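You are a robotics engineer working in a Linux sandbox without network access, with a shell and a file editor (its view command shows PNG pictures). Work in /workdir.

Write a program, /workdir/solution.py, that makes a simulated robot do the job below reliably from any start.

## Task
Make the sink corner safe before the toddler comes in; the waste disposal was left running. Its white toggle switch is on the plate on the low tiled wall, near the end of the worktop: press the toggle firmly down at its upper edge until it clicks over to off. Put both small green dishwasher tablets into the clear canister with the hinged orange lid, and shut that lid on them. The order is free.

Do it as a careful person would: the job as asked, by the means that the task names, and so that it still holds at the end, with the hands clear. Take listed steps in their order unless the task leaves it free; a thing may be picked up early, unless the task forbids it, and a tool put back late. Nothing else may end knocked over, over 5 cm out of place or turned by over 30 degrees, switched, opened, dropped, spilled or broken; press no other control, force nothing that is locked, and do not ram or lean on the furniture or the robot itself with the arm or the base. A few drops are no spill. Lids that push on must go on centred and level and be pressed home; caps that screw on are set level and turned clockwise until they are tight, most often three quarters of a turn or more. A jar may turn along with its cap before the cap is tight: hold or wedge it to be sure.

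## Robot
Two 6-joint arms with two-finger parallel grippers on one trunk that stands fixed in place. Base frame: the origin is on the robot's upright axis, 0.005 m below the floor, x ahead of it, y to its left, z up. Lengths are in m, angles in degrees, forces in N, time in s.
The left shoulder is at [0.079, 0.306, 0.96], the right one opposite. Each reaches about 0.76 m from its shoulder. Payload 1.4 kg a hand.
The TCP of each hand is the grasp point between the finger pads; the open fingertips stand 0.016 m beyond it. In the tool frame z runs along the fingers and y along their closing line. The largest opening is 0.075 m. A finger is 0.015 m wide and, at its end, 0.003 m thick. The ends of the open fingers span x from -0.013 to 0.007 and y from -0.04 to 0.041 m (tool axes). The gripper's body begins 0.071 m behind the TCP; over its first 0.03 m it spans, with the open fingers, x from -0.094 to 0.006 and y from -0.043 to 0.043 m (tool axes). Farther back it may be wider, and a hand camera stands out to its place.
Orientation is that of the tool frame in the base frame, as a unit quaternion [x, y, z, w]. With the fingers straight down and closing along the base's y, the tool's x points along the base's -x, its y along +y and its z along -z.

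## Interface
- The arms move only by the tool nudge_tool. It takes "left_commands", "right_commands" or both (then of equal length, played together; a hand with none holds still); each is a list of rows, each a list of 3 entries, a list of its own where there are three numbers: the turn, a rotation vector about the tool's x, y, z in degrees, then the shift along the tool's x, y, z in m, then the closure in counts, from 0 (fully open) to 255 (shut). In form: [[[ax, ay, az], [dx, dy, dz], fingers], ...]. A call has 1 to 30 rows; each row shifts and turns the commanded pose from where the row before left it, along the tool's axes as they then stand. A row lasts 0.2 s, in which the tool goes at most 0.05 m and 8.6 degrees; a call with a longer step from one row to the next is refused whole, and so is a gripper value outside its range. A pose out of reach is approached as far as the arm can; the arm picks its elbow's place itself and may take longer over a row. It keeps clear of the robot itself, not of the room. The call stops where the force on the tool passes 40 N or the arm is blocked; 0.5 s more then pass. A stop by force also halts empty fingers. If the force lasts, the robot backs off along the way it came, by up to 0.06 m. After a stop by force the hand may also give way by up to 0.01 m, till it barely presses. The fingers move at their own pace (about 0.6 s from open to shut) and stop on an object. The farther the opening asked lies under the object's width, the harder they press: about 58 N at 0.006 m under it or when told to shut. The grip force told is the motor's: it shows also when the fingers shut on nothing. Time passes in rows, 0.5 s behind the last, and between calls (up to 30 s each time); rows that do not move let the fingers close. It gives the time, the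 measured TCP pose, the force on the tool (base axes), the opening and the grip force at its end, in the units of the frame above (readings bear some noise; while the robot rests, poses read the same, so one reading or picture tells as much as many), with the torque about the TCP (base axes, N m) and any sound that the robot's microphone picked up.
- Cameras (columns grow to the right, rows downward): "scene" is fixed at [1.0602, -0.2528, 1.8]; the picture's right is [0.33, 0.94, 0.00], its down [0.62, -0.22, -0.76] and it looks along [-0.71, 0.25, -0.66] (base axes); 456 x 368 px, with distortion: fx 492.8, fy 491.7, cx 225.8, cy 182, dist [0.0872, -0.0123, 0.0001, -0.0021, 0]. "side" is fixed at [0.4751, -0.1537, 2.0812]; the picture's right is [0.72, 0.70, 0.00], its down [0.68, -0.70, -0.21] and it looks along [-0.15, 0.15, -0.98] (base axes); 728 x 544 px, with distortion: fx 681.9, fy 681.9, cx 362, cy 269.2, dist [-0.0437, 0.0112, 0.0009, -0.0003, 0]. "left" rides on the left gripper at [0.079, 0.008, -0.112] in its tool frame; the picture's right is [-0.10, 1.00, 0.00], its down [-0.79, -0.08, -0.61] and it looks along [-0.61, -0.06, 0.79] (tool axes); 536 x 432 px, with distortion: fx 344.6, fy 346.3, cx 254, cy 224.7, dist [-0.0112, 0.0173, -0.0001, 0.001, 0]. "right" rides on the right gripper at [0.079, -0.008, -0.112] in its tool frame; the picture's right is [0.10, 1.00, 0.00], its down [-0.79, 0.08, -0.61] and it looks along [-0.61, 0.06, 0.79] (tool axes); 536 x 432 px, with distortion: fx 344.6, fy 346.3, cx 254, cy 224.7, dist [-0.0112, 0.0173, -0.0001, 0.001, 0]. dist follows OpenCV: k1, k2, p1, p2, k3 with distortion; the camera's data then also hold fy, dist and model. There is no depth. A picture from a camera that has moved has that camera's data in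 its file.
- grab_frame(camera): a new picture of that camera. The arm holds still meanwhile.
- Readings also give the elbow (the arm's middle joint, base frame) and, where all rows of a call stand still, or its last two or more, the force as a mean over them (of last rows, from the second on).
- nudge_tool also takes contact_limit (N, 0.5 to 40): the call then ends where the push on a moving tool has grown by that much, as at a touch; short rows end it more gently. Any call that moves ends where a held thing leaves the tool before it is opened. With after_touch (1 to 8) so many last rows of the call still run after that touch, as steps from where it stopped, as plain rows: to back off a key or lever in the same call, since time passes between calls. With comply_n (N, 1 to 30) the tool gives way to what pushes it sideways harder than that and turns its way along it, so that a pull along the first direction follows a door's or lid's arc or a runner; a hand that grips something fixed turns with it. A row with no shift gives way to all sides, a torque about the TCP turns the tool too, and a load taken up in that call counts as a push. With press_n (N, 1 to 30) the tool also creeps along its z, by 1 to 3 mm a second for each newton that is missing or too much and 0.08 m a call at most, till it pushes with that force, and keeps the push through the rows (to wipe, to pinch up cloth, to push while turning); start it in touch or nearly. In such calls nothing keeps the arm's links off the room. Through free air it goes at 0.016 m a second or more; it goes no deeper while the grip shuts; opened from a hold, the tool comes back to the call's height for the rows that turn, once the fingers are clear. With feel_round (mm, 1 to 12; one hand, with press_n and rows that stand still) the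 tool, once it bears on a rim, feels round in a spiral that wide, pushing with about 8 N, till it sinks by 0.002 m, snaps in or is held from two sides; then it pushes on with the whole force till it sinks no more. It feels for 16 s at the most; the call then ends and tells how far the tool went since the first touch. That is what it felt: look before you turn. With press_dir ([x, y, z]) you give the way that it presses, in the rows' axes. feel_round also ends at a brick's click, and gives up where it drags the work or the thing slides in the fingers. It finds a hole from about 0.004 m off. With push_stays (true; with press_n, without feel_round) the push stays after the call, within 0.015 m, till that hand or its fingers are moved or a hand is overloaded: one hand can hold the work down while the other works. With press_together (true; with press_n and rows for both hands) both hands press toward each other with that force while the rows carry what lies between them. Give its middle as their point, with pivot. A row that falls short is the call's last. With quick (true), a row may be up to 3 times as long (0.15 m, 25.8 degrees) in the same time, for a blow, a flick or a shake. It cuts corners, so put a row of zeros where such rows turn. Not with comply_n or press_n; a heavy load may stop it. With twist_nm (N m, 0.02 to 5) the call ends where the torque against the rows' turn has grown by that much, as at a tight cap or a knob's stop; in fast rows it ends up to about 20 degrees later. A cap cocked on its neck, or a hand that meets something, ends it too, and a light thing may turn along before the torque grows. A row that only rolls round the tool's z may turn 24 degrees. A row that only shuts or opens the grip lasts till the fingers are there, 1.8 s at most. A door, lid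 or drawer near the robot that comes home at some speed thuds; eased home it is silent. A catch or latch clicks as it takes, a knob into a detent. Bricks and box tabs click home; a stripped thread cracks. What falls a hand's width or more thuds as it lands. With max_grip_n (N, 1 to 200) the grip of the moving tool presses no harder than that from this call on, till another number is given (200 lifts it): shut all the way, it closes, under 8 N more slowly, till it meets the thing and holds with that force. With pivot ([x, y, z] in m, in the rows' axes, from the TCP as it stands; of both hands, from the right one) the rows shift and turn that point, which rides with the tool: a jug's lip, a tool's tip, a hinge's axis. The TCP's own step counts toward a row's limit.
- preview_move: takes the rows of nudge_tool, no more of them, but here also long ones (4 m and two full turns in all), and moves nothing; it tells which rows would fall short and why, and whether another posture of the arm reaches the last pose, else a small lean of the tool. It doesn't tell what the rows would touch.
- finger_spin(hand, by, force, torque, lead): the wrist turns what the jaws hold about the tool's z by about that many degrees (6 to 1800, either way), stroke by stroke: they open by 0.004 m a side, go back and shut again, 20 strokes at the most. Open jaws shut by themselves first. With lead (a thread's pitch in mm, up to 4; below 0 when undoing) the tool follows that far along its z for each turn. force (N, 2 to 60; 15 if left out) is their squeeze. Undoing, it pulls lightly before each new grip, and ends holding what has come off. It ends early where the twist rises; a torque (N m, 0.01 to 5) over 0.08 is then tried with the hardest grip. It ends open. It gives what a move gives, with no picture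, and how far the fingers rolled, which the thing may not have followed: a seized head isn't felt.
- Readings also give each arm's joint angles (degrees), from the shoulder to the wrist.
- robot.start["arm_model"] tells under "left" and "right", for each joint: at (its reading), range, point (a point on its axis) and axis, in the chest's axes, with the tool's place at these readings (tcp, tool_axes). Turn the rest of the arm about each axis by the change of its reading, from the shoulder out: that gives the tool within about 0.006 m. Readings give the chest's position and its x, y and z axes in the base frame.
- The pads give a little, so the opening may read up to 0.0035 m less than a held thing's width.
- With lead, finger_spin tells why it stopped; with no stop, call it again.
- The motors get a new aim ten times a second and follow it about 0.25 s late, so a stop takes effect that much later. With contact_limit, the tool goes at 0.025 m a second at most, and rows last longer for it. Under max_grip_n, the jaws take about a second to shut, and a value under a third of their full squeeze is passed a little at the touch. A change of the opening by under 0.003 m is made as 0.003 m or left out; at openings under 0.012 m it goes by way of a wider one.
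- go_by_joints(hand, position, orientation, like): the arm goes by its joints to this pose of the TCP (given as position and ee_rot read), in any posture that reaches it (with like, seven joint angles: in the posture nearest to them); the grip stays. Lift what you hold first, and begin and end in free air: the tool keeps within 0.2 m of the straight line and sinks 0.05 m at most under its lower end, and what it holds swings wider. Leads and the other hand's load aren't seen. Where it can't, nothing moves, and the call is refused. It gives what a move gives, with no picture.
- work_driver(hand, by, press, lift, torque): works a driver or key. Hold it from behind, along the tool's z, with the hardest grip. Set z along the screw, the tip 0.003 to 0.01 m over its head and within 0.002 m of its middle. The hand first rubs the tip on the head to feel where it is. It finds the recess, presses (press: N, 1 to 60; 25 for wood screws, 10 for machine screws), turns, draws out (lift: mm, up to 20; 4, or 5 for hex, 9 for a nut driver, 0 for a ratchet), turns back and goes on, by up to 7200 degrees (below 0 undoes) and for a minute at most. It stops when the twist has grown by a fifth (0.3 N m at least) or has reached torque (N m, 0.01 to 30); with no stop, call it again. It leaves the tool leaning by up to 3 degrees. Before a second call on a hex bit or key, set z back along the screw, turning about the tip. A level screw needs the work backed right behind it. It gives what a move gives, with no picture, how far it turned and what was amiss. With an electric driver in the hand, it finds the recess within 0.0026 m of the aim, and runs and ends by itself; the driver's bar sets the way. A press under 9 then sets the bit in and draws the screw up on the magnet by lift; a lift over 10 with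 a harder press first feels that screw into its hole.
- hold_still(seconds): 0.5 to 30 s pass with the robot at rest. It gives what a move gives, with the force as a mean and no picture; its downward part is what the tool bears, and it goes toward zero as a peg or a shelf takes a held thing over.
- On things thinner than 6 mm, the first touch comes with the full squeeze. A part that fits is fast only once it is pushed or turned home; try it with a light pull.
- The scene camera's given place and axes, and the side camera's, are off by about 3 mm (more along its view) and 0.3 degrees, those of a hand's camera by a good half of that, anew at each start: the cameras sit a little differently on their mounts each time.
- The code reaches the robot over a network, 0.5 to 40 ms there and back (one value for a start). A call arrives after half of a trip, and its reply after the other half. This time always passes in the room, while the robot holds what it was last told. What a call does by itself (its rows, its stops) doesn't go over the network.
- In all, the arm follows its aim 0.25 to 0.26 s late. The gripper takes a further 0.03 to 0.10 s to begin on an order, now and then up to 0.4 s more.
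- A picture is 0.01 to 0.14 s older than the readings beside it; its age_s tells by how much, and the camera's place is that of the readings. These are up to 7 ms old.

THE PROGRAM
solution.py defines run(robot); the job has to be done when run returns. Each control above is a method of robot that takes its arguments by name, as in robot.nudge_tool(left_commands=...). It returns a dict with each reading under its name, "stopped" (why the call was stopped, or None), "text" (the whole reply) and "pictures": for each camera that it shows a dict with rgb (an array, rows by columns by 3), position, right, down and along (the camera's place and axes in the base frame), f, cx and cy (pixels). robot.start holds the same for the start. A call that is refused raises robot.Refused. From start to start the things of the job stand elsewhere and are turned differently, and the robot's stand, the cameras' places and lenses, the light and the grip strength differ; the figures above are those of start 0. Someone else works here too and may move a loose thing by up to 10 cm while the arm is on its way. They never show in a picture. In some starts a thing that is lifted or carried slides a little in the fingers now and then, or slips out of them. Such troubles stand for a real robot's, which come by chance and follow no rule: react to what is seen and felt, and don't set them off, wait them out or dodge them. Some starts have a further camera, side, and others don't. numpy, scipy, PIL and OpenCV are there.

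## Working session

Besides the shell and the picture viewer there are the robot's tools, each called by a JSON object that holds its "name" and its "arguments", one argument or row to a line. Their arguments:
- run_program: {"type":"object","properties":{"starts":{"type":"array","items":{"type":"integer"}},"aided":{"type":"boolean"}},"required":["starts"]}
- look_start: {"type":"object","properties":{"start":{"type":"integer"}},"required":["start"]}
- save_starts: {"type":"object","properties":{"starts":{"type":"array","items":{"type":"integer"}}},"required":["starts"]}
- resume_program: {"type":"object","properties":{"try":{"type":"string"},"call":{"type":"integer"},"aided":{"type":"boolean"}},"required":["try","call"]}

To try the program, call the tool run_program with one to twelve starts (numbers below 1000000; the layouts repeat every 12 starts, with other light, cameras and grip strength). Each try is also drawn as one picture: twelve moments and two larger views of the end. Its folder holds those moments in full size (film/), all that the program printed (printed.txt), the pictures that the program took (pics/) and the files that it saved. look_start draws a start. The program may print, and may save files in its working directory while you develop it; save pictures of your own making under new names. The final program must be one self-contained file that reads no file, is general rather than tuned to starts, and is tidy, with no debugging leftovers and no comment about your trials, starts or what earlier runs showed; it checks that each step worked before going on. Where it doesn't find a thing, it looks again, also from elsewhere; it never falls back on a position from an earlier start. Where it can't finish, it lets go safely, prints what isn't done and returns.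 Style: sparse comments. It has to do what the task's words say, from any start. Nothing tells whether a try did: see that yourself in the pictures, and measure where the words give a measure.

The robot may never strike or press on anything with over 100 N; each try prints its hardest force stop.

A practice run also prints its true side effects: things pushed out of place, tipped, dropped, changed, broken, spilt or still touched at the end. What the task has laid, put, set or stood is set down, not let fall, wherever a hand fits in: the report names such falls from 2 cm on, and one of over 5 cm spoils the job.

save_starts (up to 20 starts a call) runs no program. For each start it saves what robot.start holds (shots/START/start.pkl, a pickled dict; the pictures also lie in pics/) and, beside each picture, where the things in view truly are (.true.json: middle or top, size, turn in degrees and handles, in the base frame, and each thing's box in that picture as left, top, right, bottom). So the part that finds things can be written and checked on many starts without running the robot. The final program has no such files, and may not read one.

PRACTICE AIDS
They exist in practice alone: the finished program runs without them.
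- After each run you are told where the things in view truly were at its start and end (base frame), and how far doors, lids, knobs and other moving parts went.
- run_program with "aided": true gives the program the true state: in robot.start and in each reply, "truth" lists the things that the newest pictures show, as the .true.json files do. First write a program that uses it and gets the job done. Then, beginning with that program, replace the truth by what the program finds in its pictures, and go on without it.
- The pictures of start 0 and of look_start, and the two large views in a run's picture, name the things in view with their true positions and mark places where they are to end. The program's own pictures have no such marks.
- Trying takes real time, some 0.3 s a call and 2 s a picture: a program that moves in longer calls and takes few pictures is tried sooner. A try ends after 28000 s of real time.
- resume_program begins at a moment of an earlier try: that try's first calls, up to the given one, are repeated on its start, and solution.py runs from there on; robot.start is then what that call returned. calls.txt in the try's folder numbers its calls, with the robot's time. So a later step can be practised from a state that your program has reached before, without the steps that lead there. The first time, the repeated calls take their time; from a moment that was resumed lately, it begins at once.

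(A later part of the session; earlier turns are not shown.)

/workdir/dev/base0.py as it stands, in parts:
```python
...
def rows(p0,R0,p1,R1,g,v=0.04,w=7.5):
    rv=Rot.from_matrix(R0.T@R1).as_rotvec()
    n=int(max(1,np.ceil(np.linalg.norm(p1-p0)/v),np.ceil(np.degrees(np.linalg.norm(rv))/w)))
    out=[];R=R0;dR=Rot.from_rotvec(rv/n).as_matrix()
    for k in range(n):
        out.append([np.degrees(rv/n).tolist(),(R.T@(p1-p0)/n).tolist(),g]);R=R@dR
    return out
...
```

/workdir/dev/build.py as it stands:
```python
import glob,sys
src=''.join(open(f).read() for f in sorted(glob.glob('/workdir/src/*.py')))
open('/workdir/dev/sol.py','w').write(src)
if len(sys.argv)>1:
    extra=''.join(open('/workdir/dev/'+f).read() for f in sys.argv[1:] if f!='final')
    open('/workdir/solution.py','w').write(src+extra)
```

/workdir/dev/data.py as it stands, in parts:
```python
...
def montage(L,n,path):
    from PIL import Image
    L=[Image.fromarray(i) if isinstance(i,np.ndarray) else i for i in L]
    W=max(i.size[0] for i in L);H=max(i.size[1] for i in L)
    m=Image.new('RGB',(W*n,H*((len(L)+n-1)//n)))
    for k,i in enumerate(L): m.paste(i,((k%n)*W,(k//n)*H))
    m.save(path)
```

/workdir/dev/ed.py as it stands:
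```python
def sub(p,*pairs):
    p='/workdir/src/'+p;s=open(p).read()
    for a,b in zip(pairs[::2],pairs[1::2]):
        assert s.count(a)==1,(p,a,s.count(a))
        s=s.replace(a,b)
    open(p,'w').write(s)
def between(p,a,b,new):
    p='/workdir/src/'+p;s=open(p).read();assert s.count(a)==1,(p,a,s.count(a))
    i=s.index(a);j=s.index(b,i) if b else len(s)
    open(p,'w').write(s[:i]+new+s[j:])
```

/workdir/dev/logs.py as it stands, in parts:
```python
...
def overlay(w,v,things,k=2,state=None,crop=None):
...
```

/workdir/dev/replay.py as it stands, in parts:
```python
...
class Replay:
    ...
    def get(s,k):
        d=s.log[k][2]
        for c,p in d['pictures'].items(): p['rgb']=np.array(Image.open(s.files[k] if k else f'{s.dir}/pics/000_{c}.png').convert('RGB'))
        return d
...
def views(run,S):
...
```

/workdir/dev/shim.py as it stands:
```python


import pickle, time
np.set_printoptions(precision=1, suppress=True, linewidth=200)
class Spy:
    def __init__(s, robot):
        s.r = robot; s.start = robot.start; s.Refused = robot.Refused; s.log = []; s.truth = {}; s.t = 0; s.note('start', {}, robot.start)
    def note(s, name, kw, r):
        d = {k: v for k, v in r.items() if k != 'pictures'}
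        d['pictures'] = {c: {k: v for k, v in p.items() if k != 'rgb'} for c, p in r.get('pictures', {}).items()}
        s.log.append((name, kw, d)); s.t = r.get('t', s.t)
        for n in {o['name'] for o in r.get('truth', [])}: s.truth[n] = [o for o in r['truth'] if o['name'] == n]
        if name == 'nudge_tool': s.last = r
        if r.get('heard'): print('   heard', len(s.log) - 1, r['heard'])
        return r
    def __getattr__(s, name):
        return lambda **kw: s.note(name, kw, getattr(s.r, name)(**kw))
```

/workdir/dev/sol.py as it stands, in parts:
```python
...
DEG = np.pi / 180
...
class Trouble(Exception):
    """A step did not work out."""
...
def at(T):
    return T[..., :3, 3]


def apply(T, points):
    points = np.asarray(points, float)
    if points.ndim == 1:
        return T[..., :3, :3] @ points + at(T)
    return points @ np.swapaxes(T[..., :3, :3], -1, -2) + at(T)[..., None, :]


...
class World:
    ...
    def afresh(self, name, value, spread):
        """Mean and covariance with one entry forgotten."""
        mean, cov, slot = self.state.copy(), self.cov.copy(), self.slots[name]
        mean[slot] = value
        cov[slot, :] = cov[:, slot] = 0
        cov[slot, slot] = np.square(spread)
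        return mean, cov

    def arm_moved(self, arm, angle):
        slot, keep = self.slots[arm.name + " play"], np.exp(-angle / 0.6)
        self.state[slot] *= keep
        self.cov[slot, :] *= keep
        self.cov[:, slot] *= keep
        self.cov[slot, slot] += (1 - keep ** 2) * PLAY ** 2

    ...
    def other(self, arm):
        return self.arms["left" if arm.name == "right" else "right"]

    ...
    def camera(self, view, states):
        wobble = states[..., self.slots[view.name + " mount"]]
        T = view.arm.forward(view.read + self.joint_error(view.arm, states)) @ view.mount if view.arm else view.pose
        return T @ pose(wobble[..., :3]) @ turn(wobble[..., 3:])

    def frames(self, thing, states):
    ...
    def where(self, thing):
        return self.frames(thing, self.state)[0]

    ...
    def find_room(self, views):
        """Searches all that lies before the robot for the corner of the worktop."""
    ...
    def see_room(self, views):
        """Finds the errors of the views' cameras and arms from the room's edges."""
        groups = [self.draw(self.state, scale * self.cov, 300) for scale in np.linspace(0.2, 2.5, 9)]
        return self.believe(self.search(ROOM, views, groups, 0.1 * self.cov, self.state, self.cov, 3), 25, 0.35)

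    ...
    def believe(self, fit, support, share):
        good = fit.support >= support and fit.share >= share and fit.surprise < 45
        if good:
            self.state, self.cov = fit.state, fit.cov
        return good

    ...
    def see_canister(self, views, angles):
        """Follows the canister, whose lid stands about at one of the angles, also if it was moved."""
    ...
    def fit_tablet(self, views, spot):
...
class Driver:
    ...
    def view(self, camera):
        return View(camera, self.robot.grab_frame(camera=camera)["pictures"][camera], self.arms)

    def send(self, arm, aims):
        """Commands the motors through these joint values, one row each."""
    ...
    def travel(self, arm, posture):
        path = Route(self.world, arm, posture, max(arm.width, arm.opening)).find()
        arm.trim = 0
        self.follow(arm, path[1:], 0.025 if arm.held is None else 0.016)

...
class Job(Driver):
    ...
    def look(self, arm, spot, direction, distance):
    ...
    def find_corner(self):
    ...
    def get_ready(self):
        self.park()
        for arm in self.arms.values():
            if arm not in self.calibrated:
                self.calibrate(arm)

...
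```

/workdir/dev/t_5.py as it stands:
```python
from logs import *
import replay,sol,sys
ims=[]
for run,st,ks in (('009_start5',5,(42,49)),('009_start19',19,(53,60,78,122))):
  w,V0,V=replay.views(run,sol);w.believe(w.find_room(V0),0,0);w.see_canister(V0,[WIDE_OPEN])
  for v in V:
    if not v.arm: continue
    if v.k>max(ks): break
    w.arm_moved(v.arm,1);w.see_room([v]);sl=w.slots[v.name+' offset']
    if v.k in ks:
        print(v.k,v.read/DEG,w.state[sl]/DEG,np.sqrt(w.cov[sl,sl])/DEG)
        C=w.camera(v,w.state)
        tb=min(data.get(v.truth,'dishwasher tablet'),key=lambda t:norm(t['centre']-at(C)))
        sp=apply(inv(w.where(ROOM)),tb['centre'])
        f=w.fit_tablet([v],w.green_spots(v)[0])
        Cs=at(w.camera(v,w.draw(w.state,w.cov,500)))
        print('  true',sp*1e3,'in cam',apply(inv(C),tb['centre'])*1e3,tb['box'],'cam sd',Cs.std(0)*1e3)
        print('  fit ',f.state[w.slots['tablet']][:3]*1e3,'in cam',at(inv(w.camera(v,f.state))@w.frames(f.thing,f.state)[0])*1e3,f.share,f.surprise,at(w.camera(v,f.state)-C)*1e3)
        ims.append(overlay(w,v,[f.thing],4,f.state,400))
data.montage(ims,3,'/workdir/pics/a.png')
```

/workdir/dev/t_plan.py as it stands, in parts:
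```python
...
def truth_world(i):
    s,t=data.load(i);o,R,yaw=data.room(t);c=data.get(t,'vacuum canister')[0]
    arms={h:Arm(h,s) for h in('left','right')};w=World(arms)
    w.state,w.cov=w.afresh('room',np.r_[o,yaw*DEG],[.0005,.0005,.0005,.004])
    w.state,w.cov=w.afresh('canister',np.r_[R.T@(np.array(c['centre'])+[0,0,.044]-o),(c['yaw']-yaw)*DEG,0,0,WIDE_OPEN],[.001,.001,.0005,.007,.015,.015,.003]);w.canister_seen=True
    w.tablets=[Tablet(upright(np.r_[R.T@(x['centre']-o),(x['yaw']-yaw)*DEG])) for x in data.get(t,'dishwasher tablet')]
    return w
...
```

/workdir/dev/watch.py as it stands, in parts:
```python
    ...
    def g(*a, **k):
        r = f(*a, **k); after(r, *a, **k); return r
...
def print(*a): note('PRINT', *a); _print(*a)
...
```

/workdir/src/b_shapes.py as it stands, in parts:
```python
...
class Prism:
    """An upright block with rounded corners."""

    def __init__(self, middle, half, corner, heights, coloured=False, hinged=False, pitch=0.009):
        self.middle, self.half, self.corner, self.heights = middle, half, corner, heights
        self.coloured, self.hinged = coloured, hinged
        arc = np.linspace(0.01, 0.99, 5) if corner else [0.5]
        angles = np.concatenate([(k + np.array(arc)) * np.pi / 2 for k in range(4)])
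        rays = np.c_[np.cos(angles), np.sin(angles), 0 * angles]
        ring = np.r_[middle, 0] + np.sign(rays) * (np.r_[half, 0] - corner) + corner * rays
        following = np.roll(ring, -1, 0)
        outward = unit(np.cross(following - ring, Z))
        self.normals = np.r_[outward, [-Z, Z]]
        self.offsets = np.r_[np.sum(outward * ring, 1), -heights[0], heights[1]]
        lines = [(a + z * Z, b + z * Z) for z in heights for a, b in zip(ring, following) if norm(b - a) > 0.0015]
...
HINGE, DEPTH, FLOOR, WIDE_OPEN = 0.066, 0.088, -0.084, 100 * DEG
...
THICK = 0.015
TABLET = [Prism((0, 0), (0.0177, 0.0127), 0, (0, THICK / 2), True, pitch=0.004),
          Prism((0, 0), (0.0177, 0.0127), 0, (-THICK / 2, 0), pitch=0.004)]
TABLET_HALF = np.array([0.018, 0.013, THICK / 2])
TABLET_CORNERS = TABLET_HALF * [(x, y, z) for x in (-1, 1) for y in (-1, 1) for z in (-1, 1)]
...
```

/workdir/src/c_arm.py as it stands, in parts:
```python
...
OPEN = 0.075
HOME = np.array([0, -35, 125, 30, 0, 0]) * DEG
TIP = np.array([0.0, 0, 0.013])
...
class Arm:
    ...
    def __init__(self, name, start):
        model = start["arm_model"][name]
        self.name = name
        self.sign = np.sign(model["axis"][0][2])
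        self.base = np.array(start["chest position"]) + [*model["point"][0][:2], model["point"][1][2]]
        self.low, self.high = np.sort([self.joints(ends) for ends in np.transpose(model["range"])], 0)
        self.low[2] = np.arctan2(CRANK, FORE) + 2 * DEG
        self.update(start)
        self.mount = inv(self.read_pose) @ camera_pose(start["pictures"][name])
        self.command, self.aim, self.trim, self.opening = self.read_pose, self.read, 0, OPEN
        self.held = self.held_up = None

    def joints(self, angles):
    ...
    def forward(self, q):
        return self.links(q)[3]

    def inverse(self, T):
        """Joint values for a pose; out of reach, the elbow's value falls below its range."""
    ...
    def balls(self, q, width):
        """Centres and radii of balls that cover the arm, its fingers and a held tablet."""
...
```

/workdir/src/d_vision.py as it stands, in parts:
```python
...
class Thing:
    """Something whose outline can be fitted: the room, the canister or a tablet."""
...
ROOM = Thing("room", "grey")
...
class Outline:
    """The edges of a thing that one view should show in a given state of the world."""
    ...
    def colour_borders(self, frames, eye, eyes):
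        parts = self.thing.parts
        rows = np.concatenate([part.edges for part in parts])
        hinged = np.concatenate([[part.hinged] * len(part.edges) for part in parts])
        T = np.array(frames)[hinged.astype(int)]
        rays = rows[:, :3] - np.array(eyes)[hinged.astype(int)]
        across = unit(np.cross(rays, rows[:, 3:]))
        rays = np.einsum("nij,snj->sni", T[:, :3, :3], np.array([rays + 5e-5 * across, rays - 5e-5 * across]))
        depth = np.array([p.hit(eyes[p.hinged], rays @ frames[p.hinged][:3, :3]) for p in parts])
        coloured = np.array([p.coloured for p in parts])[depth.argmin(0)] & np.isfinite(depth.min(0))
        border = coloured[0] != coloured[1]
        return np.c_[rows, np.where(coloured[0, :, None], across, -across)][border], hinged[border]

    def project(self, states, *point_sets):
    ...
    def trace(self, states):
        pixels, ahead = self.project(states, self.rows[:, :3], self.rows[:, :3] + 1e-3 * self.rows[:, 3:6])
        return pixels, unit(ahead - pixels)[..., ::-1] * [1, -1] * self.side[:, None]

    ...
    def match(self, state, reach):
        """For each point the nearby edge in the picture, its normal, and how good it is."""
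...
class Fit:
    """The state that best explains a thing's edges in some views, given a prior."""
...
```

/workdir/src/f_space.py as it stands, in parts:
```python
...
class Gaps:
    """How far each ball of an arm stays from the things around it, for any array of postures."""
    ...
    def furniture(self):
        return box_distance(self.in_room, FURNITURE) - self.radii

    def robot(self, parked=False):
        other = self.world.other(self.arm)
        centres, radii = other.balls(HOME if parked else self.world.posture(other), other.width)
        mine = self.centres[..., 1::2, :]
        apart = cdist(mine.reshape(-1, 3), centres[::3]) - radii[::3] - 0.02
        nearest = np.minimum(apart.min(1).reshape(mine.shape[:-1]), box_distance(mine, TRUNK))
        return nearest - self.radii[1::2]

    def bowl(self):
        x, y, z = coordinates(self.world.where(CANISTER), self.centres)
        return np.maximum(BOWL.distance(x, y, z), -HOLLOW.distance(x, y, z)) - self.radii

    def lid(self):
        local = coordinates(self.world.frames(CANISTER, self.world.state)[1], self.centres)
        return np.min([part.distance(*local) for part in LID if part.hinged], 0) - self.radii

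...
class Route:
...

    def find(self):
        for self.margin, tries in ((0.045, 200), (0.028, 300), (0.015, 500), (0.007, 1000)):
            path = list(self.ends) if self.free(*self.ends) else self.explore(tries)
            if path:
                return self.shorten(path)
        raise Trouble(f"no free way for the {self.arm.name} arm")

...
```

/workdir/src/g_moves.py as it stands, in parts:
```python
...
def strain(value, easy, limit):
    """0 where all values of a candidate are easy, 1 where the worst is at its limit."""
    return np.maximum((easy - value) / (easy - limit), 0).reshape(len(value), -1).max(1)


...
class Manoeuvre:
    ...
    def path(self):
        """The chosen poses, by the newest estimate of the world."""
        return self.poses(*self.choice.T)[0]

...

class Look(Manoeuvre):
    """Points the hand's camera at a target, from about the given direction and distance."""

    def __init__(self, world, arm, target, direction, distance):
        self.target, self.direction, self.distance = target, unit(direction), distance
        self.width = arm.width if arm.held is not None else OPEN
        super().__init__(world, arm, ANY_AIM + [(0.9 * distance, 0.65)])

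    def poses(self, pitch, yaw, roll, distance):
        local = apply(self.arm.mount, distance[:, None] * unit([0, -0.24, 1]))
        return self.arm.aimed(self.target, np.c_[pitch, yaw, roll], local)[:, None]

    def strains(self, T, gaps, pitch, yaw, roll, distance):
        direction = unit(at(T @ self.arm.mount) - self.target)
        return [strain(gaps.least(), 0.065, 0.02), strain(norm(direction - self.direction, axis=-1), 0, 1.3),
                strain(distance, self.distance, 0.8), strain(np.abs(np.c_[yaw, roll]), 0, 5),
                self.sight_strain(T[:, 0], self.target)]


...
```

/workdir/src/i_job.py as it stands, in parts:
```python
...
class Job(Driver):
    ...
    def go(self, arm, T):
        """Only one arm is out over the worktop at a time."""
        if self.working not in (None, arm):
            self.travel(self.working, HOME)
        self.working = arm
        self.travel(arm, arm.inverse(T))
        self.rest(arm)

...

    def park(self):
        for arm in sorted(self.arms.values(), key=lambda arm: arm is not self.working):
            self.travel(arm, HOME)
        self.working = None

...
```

View /workdir/pics/a.png

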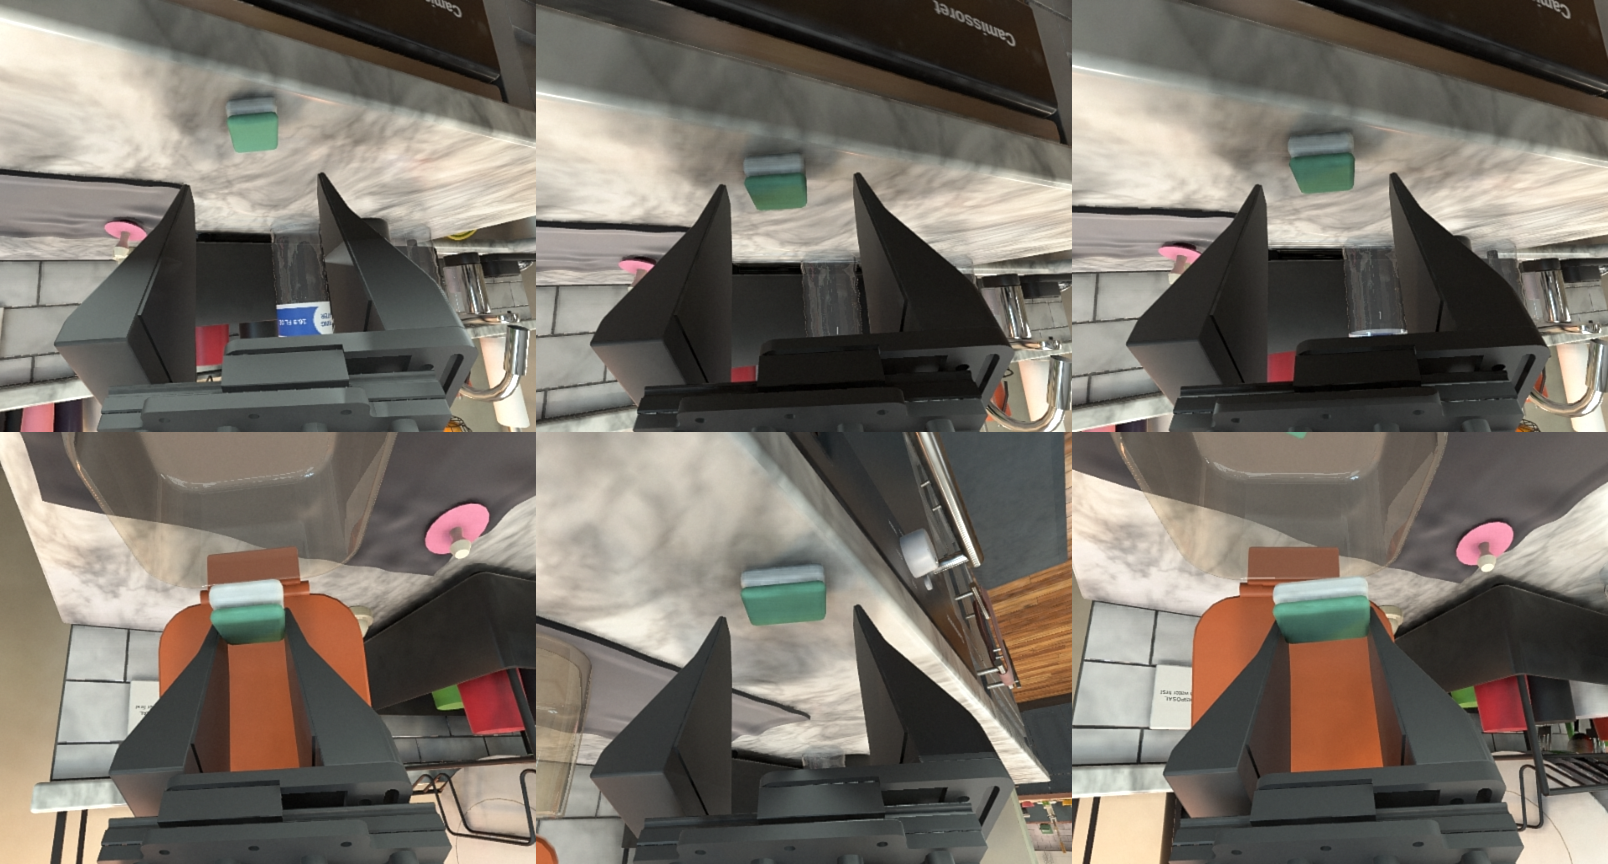

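```bash
cd /workdir/dev && export OMP_NUM_THREADS=1 OPENBLAS_NUM_THREADS=1 && sed -i "s/tb\['box'\],//" t_5.py && python3 t_5.py; ls ../runs/009_start19/pics | grep 078; cat ../runs/009_start19/pics/078_left.json | head -c 900
```

```text
42 [45.7 49.4 44.8 33.9 14.  22.3] [-0.32  0.04 -0.27  0.65 -0.83  1.57] [0.39 0.59 0.71 0.47 0.4  0.38]
  true [  74.63  460.72 -109.64] in cam [-14.67 -71.59 191.12] cam sd [3.42 3.32 3.81]
  fit  [ 101.93  471.07 -108.5 ] in cam [-12.79 -72.21 219.57] 0.5732958441657255 0.25632783301151457 [0.38 0.14 0.72]
49 [44.3 56.5 40.3 31.4 12.9 21.2] [-0.32  0.04 -0.27  0.65 -0.83  1.57] [0.39 0.59 0.71 0.47 0.4  0.38]
  true [  74.63  460.72 -109.64] in cam [ -6.31 -33.42 168.06] cam sd [3.24 3.15 4.12]
  fit  [ 110.65  474.07 -108.46] in cam [ -3.75 -30.42 207.  ] 0.5210752921747469 0.2300242400401619 [-0.05 -0.15 -1.43]
53 [36.5 50.6 33.  65.  27.9 38.7] [ 0.37  1.11 -2.33  5.3   0.08  4.76] [0.23 0.61 0.94 0.52 0.27 0.25]
  true [ 229.25  509.67 -113.73] in cam [ -3.5  -61.05 199.59] cam sd [2.73 1.87 2.66]
  fit  [ 232.89  508.05 -108.38] in cam [ -0.17 -54.88 200.36] 0.45862991549958443 0.2460037716920556 [ 0.6  -0.37 -0.65]
60 [33.7 59.2 25.8 63.  26.7 36.1] [ 0.37  1.11 -2.33  5.3   0.08  4.76] [0.23 0.61 0.94 0.52 0.27 0.25]
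  true [ 229.25  509.67 -113.73] in cam [ -4.8  -27.28 158.98] cam sd [2.83 2.48 3.44]
  fit  [ 233.65  497.61 -108.46] in cam [ -5.08 -18.07 169.93] 0.44986195469286905 0.1843777107326422 [-0.02 -0.19 -0.72]
78 [34.1 53.2 37.4 55.8 28.2 35.8] [ 0.47  1.32 -2.62  5.39  0.19  4.68] [0.22 0.58 0.9  0.5  0.22 0.23]
  true [ 228.72  510.06 -113.23] in cam [ -3.68 -29.63 159.83] cam sd [2.93 2.31 3.34]
  fit  [ 233.    508.33 -108.55] in cam [ -0.54 -25.8  162.27] 0.4164316123922923 0.26965829791287527 [0.06 0.2  0.92]
122 [19.5 11.8 98.1 39.9  1.4 -0.8] [ 0.48  1.42 -2.81  5.38  0.16  4.7 ] [0.21 0.57 0.89 0.5  0.21 0.22]
  true [  37.8   507.   -112.85] in cam [-13.75 -30.57 159.89] cam sd [3.67 2.04 2.62]
  fit  [  47.91  514.02 -108.53] in cam [ -1.97 -26.23 161.58] 0.43740915612152237 0.08976414697298264 [0.29 0.09 0.36]
078_left.json
078_left.png
{"position": [0.4422, 0.6099, 0.9924], "right": [0.2466, 0.9667, 0.0681], "down": [0.1791, -0.1144, 0.9772], "along": [0.9524, -0.2288, -0.2014], "f": 344.6, "cx": 254.0, "cy": 224.7, "fy": 346.3, "dist": [-0.0112, 0.0173, -0.0001, 0.001, 0], "model": "radial", "age_s": 0.107}
```

View /workdir/pics/a.png

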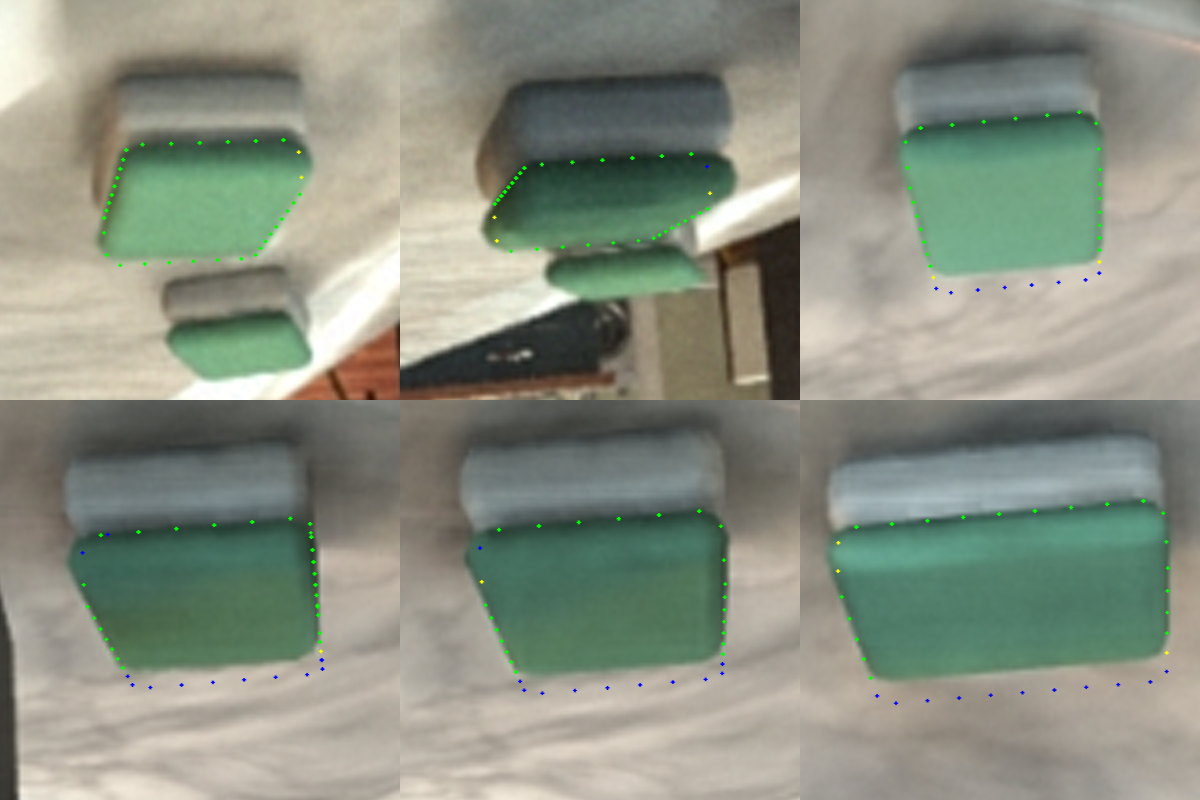

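```bash
cd /workdir/dev && export OMP_NUM_THREADS=1 OPENBLAS_NUM_THREADS=1 && python3 - <<'E'
from ed import *
sub('b_shapes.py','''    """An upright block with rounded corners."""

    def __init__(self, middle, half, corner, heights, coloured=False, hinged=False, pitch=0.009):
        self.middle, self.half, self.corner, self.heights = middle, half, corner, heights
        self.coloured, self.hinged = coloured, hinged
''','''    """An upright block with rounded corners; its outline may be padded all round."""

    def __init__(self, middle, half, corner, heights, coloured=False, hinged=False, pitch=0.009, padding=0):
        self.middle, self.half, self.corner, self.heights = middle, half, corner, heights
        self.coloured, self.hinged, self.padding = coloured, hinged, padding
''','''TABLET = [Prism((0, 0), (0.0177, 0.0127), 0, (0, THICK / 2), True, pitch=0.004),
          Prism((0, 0), (0.0177, 0.0127), 0, (-THICK / 2, 0), pitch=0.004)]
''','''TABLET = [Prism((0, 0), (0.015, 0.01), 0, (0.0035, 0.0045), True, pitch=0.003, padding=0.003),
          Prism((0, 0), (0.015, 0.01), 0, (-0.0045, -0.002), pitch=0.003, padding=0.003)]
''')
sub('d_vision.py','''        return np.c_[rows, np.where(coloured[0, :, None], across, -across)][border], hinged[border]
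''','''        inward = np.where(coloured[0, :, None], across, -across)
        rows[:, :3] += inward * [[-p.padding if p.coloured else p.padding] for p in parts for _ in p.edges]
        return np.c_[rows, inward][border], hinged[border]
''')
E
python3 build.py; cat > t_tab.py <<'E'
from logs import *
import replay,sol,sys,copy
items=[]
for run,st,ks in (('009_start5',5,(42,49)),('009_start19',19,(53,60,78,118,122))):
  w,V0,V=replay.views(run,sol);w.believe(w.find_room(V0),0,0);w.see_canister(V0,[WIDE_OPEN])
  for v in V:
    if not v.arm: continue
    if v.k>max(ks): break
    w.arm_moved(v.arm,1);w.see_room([v])
    if v.k in ks:
        C=w.camera(v,w.state)
        tb=min(data.get(v.truth,'dishwasher tablet'),key=lambda t:norm(t['centre']-at(C)))
        sp=apply(inv(w.where(ROOM)),tb['centre'])
        f=w.fit_tablet([v],sp)
        print(v.k,'  true',sp*1e3,'in cam',apply(inv(C),tb['centre'])*1e3)
        print('  fit ',f.state[w.slots['tablet']][:3]*1e3,'in cam',at(inv(w.camera(v,f.state))@w.frames(f.thing,f.state)[0])*1e3,f.share,f.surprise,at(w.camera(v,f.state)-C)*1e3)
        items.append((copy.copy(w),v,f.state,w.afresh('tablet',f.state[w.slots['tablet']],[.05,.05,.02,1])))
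def go(r,z0,g=0,show=False):
    th=Thing('tablet','green',[Prism((0,0),(.018-r+g,.013-r+g),0,(z0+r,max(.0075-r,z0+r+1e-4)),True,pitch=.003,padding=r),TABLET[1]]);E=[];ims=[]
    for w,v,s,(m,c) in items:
        f=Fit(w,th,[v],s,m,c);o=Outline(w,th,v,f.state);p,n=o.trace(f.state);fd,_,mm=o.match(f.state,2)
        E.append(np.sqrt(np.mean(np.minimum(np.sum((p-fd)*n,1)**2,4))))
        if show: ims.append(overlay(w,v,[th],4,f.state,400));print(f.state[w.slots['tablet']][:3]*1e3,f.share)
    if show: data.montage(ims,4,'/workdir/pics/a.png')
    return np.array(E)
R=[(go(r,z0).mean(),r,z0) for r in (.002,.0025,.003,.0035) for z0 in (-.0005,0,.0005,.001,.0015)]
for r in sorted(R)[:6]: print(r)
print(go(*min(R)[1:],show=True))
E
python3 t_tab.py
```

```text
42   true [  74.63  460.72 -109.64] in cam [-14.67 -71.59 191.12]
  fit  [  84.42  466.31 -108.42] in cam [-11.48 -67.49 203.09] 0.6280936923727247 0.575479480251133 [ 0.12 -0.04 -2.36]
49   true [  74.63  460.72 -109.64] in cam [ -6.31 -33.42 168.06]
  fit  [  91.04  468.75 -108.42] in cam [ -2.8  -28.42 187.42] 0.4474787599691482 0.8330680028212312 [-0.23 -0.23 -2.92]
53   true [ 230.32  510.44 -113.57] in cam [ -2.36 -61.05 198.96]
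  fit  [ 231.6   510.65 -108.37] in cam [ -0.42 -55.5  197.07] 0.6286343479521523 0.2579898028153281 [ 0.66 -0.37 -0.72]
60   true [ 230.32  510.44 -113.57] in cam [ -3.44 -27.77 158.21]
  fit  [ 231.45  500.79 -108.39] in cam [ -5.78 -18.84 165.25] 0.5909231300776533 0.36628936859428807 [ 0.39 -0.18 -1.35]
78   true [ 229.78  511.19 -113.1 ] in cam [ -2.64 -30.05 158.79]
  fit  [ 230.91  512.12 -108.48] in cam [ -1.02 -26.27 156.97] 0.5696874148394679 0.15081839904548508 [0.44 0.04 0.13]
118   true [  38.9   508.38 -112.79] in cam [ -3.84 -50.3  200.96]
  fit  [  46.28  516.22 -108.47] in cam [  7.17 -46.16 200.07] 0.6397816100743978 0.1026417702762523 [-0.09 -0.07 -0.23]
122   true [  38.9   508.38 -112.79] in cam [-13.1  -31.31 158.96]
  fit  [  46.92  515.47 -108.47] in cam [ -2.33 -27.33 158.76] 0.6109865887555176 0.18458206451490355 [ 0.15  0.   -0.05]
(np.float64(0.23932196796742963), 0.003, 0.0015)
(np.float64(0.2889973105618681), 0.0025, 0.0015)
(np.float64(0.3450787196727588), 0.003, 0.001)
(np.float64(0.3831325791289643), 0.002, 0.0015)
(np.float64(0.4799961793912938), 0.0035, 0.0005)
(np.float64(0.48215100963348917), 0.0025, 0.001)
[  79.27  465.12 -103.96] 0.6404460974520705
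[  79.06  465.11 -103.12] 0.5823456336845763
[ 229.65  515.01 -106.07] 0.6716985534538156
[ 230.18  503.76 -106.03] 0.6220554896572614
[ 229.75  514.4  -108.21] 0.6266284421806297
[  44.26  517.64 -106.54] 0.6786910828559838
[  45.44  516.51 -107.75] 0.6613471446691677
[0.3  0.2  0.2  0.25 0.23 0.26 0.23]
```

```bash
cd /workdir/dev && export OMP_NUM_THREADS=1 OPENBLAS_NUM_THREADS=1 && python3 - <<'E'
from ed import *
sub('b_shapes.py','''TABLET = [Prism((0, 0), (0.015, 0.01), 0, (0.0035, 0.0045), True, pitch=0.003, padding=0.003),
          Prism((0, 0), (0.015, 0.01), 0, (-0.0045, -0.002), pitch=0.003, padding=0.003)]
''','''TABLET = [Prism((0, 0), (0.0152, 0.0102), 0, (0.0043, 0.0047), True, pitch=0.003, padding=0.0028),
          Prism((0, 0), (0.0152, 0.0102), 0, (-0.0047, -0.0013), pitch=0.003, padding=0.0028)]
''')
E
python3 build.py; sed -i 's/^R=.*/R=[(go(r,z0,g).mean(),r,z0,g) for r in (.0024,.0027,.003) for z0 in (.001,.0015,.002) for g in (0,.0003)]/' t_tab.py; python3 t_tab.py | tail -14
```

```text
(np.float64(0.3350843066791507), 0.0027, 0.002, 0.0003)
(np.float64(0.34322132910730524), 0.0024, 0.002, 0)
(np.float64(0.3540836478062855), 0.0024, 0.002, 0.0003)
(np.float64(0.3772320558980985), 0.003, 0.0015, 0)
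(np.float64(0.37725968244390745), 0.003, 0.002, 0)
(np.float64(0.37765504725858595), 0.0027, 0.0015, 0.0003)
[  80.98  465.76 -105.36] 0.6346766039465992
[ 117.09  480.66 -110.71] 0.35649182521112255
[ 231.1   512.22 -107.97] 0.6735436250122404
[ 231.01  501.46 -107.84] 0.6255083022089127
[ 230.56  512.41 -110.  ] 0.6307606883190789
[  46.21  516.41 -108.71] 0.6779601453228415
[  46.85  515.44 -109.53] 0.6644441501118338
[0.33 1.15 0.13 0.19 0.17 0.22 0.15]
```

View /workdir/pics/a.png

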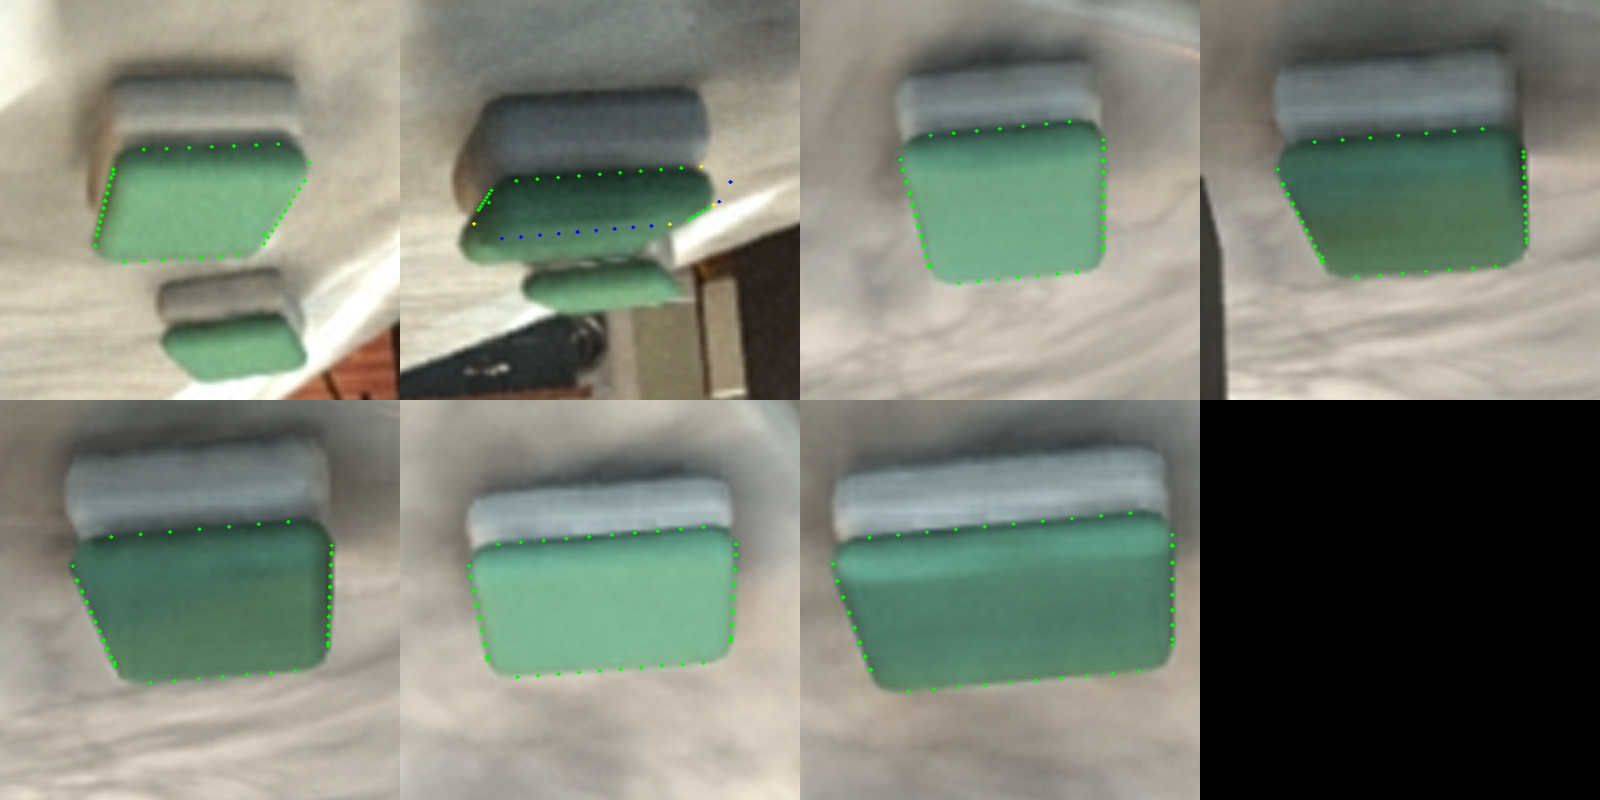

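```bash
cd /workdir/dev && export OMP_NUM_THREADS=1 OPENBLAS_NUM_THREADS=1 && python3 - <<'E'
from ed import *
sub('b_shapes.py','''TABLET = [Prism((0, 0), (0.0152, 0.0102), 0, (0.0043, 0.0047), True, pitch=0.003, padding=0.0028),
          Prism((0, 0), (0.0152, 0.0102), 0, (-0.0047, -0.0013), pitch=0.003, padding=0.0028)]
''','''TABLET = [Prism((0, 0), (0.0153, 0.0103), 0, (0.0045, 0.0048), True, pitch=0.003, padding=0.0027),
          Prism((0, 0), (0.0153, 0.0103), 0, (-0.0048, -0.0009), pitch=0.003, padding=0.0027)]
''')
sub('c_arm.py','HOME = np.array([0, -35, 125, 30, 0, 0]) * DEG','FOLDED = np.array([0, -35, 125, 30, 0, 0]) * DEG',
'''        self.held = self.held_up = None
''','''        self.home, self.held, self.held_up = FOLDED, None, None
''')
sub('f_space.py','other.balls(HOME if parked','other.balls(other.home if parked',
'''    def find(self):
''','''    def find(self):
        if self.end_gaps[1] < 0:
            raise Trouble(f"no room for the {self.arm.name} arm where it is to go")
''')
sub('g_moves.py','''class Look(Manoeuvre):''','''class Park(Manoeuvre):
    """Folds the arm up over its base."""
    width = OPEN

    def __init__(self, world, arm):
        super().__init__(world, arm, FOLDED[:, None] + np.outer([1.1, 0.5, 0.4, 0.5, 0.5, 0.1], [-1, 1]))

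    def poses(self, *joints):
        return self.arm.forward(np.transpose(joints))[:, None]

    def strains(self, T, gaps, *joints):
        return [strain(gaps.furniture(), 0.09, 0.02), strain(np.minimum(gaps.bowl(), gaps.lid()), 0.09, 0.02),
                strain(norm(np.transpose(joints) - FOLDED, axis=1), 0, 2)]


class Look(Manoeuvre):''')
sub('i_job.py','''            self.travel(self.working, HOME)
''','''            self.fold(self.working)
''','''    def park(self):
        for arm in sorted(self.arms.values(), key=lambda arm: arm is not self.working):
            self.travel(arm, HOME)
''','''    def fold(self, arm):
        arm.home = arm.inverse(Park(self.world, arm).path[0])
        self.travel(arm, arm.home)

    def park(self):
        for arm in sorted(self.arms.values(), key=lambda arm: arm is not self.working):
            self.fold(arm)
''')
E
python3 build.py; cat t_plan.py | head -30; cat > t_park.py <<'E'
import sys;sys.argv=['',0,0]
from t_plan import *
for i in range(12):
    w=truth_world(i);w=w[0] if isinstance(w,tuple) else w
    for a in w.arms.values():
        p=Park(w,a);q=a.inverse(p.path[0]);g=Gaps(w,a,q,OPEN);a.home=q
        print(i,a.name,'%.2f'%p.cost,(q/DEG).round(),'%.3f %.3f'%(g.furniture().min(),g.lid().min()),end='   ')
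    print()
E
python3 t_park.py
```

```text
from sol import *
import data,time,sys
np.set_printoptions(precision=2,suppress=True,linewidth=200)
HOME=np.array([0,-35,125,30,0,0])*DEG
def truth_world(i):
    s,t=data.load(i);o,R,yaw=data.room(t);c=data.get(t,'vacuum canister')[0]
    arms={h:Arm(h,s) for h in('left','right')};w=World(arms)
    w.state,w.cov=w.afresh('room',np.r_[o,yaw*DEG],[.0005,.0005,.0005,.004])
    w.state,w.cov=w.afresh('canister',np.r_[R.T@(np.array(c['centre'])+[0,0,.044]-o),(c['yaw']-yaw)*DEG,0,0,WIDE_OPEN],[.001,.001,.0005,.007,.015,.015,.003]);w.canister_seen=True
    w.tablets=[Tablet(upright(np.r_[R.T@(x['centre']-o),(x['yaw']-yaw)*DEG])) for x in data.get(t,'dishwasher tablet')]
    return w
def one(i):
    w=truth_world(i);A=list(w.arms.values());t0=time.time();out='%6d'%i
    for a in A:
        r=Route(w,a,HOME,OPEN);p=r.find();out+=' route %2d %2d'%(r.end_gaps[0]*1e3,r.margin*1e3);a.read=HOME
    f=lambda m:'%5.1f'%min(99,m.cost)
    out+=' | flick'+''.join(f(Flick(w,a)) for a in A)
    for t in w.tablets:
        out+=' | tab'
        for a in A:
            g=Grasp(w,a,t);out+=f(g)
            if g.possible:
                T=g.path[-1];a.held=inv(T)@w.where(ROOM)@t.place;a.held_up=T[2,:3];out+='>'+f(Deposit(w,a));a.held=None
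            else: out+=' '*6
    out+=' | swing'+''.join(f(Swing(w,a)) for a in A)
    w.state[w.slots['canister'][6]]=0
    out+=' | press'+''.join(f(Press(w,a)) for a in A)
    return out+' %.0fs'%(time.time()-t0)
if __name__=='__main__':
    from multiprocessing import Pool
0 left 0.00 [  2. -35. 125.  30.  -1.   0.] 0.145 0.090   0 right 0.12 [ -2. -63. 111.  52.   1.   2.] 0.085 0.385   
1 left 0.00 [ -0. -35. 125.  30.   0.  -0.] 0.172 0.358   1 right 0.00 [ -0. -35. 125.  30.   0.  -0.] 0.109 0.288   
2 left 0.00 [  0. -35. 125.  30.   0.   0.] 0.147 0.127   2 right 0.00 [  0. -35. 125.  30.   0.  -0.] 0.278 0.453   
3 left 0.00 [  0. -35. 125.  30.  -0.   0.] 0.165 0.157   3 right 0.03 [ 12. -44. 116.  27.  -7.   1.] 0.089 0.342   
4 left 0.00 [  0. -35. 125.  30.  -0.  -0.] 0.167 0.277   4 right 0.03 [ 11. -46. 117.  28.  -5.  -0.] 0.089 0.259   
5 left 0.00 [ -0. -35. 125.  30.   0.   0.] 0.156 0.283   5 right 0.02 [ -3. -46. 131.  40.   3.   2.] 0.087 0.180   
6 left 0.00 [  0. -35. 125.  30.   0.   0.] 0.149 0.182   6 right 0.00 [  0. -35. 125.  30.  -0.   0.] 0.213 0.328   
7 left 0.00 [  0. -35. 125.  30.  -0.  -0.] 0.430 0.690   7 right 0.00 [ -0. -35. 125.  30.   0.  -0.] 0.146 0.166   
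8 left 0.00 [ -0. -35. 125.  30.  -0.   0.] 0.149 0.168   8 right 0.08 [ -4. -60. 107.  27.   4.  -3.] 0.087 0.555   
9 left 0.00 [ -0. -35. 125.  30.   0.   0.] 0.145 0.228   9 right 0.00 [  0. -35. 125.  30.   0.  -0.] 0.247 0.333   
10 left 0.00 [ -0. -35. 125.  30.  -0.  -0.] 0.148 0.355   10 right 0.02 [  2. -47. 131.  42.  -1.   0.] 0.088 0.247   
11 left 0.00 [ -0. -35. 125.  30.  -0.   0.] 0.165 0.240   11 right 0.00 [  0. -35. 125.  30.   0.   0.] 0.295 0.172   
```

```bash
cd /workdir/dev && cat > exp2.py <<'E'

def run(robot):
    spy = Spy(robot)
    job = Job(spy)
    try:
        job.find_corner(); job.get_ready()
        for arm in list(job.arms.values())[::-1]:
            job.look(arm, (0, 0, -0.04), (-0.6, 1, 0.8), 0.38)
            for j in range(6):
                q = arm.aim.copy(); e = np.eye(6)[j] * (3 if j < 3 else 6) * DEG
                for s in (1, -1):
                    job.send(arm, q + s * np.outer([.5, 1, 1], e))
                    job.send(arm, q + s * np.outer([.7, .4, .15, 0], e))
                    job.view(arm.name)
            for d, r in (((-1, .6, .3), .25), ((.5, 1, .6), .25), ((-.3, 1, .7), .55), ((0, 1, 1.5), .25), ((-1, 1, .6), .55), ((.4, 1, .3), .4), ((-.2, 1, .1), .25), ((-1, 1, 2), .4)):
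                try: job.look(arm, (0.02, 0, -0.04), d, r)
                except Trouble as t: print(t); continue
                job.view(arm.name)
        job.park()
    finally:
        pickle.dump(spy.log, open('log.pkl', 'wb'))
E
python3 build.py shim.py exp2.py
```

```text
(no output)
```

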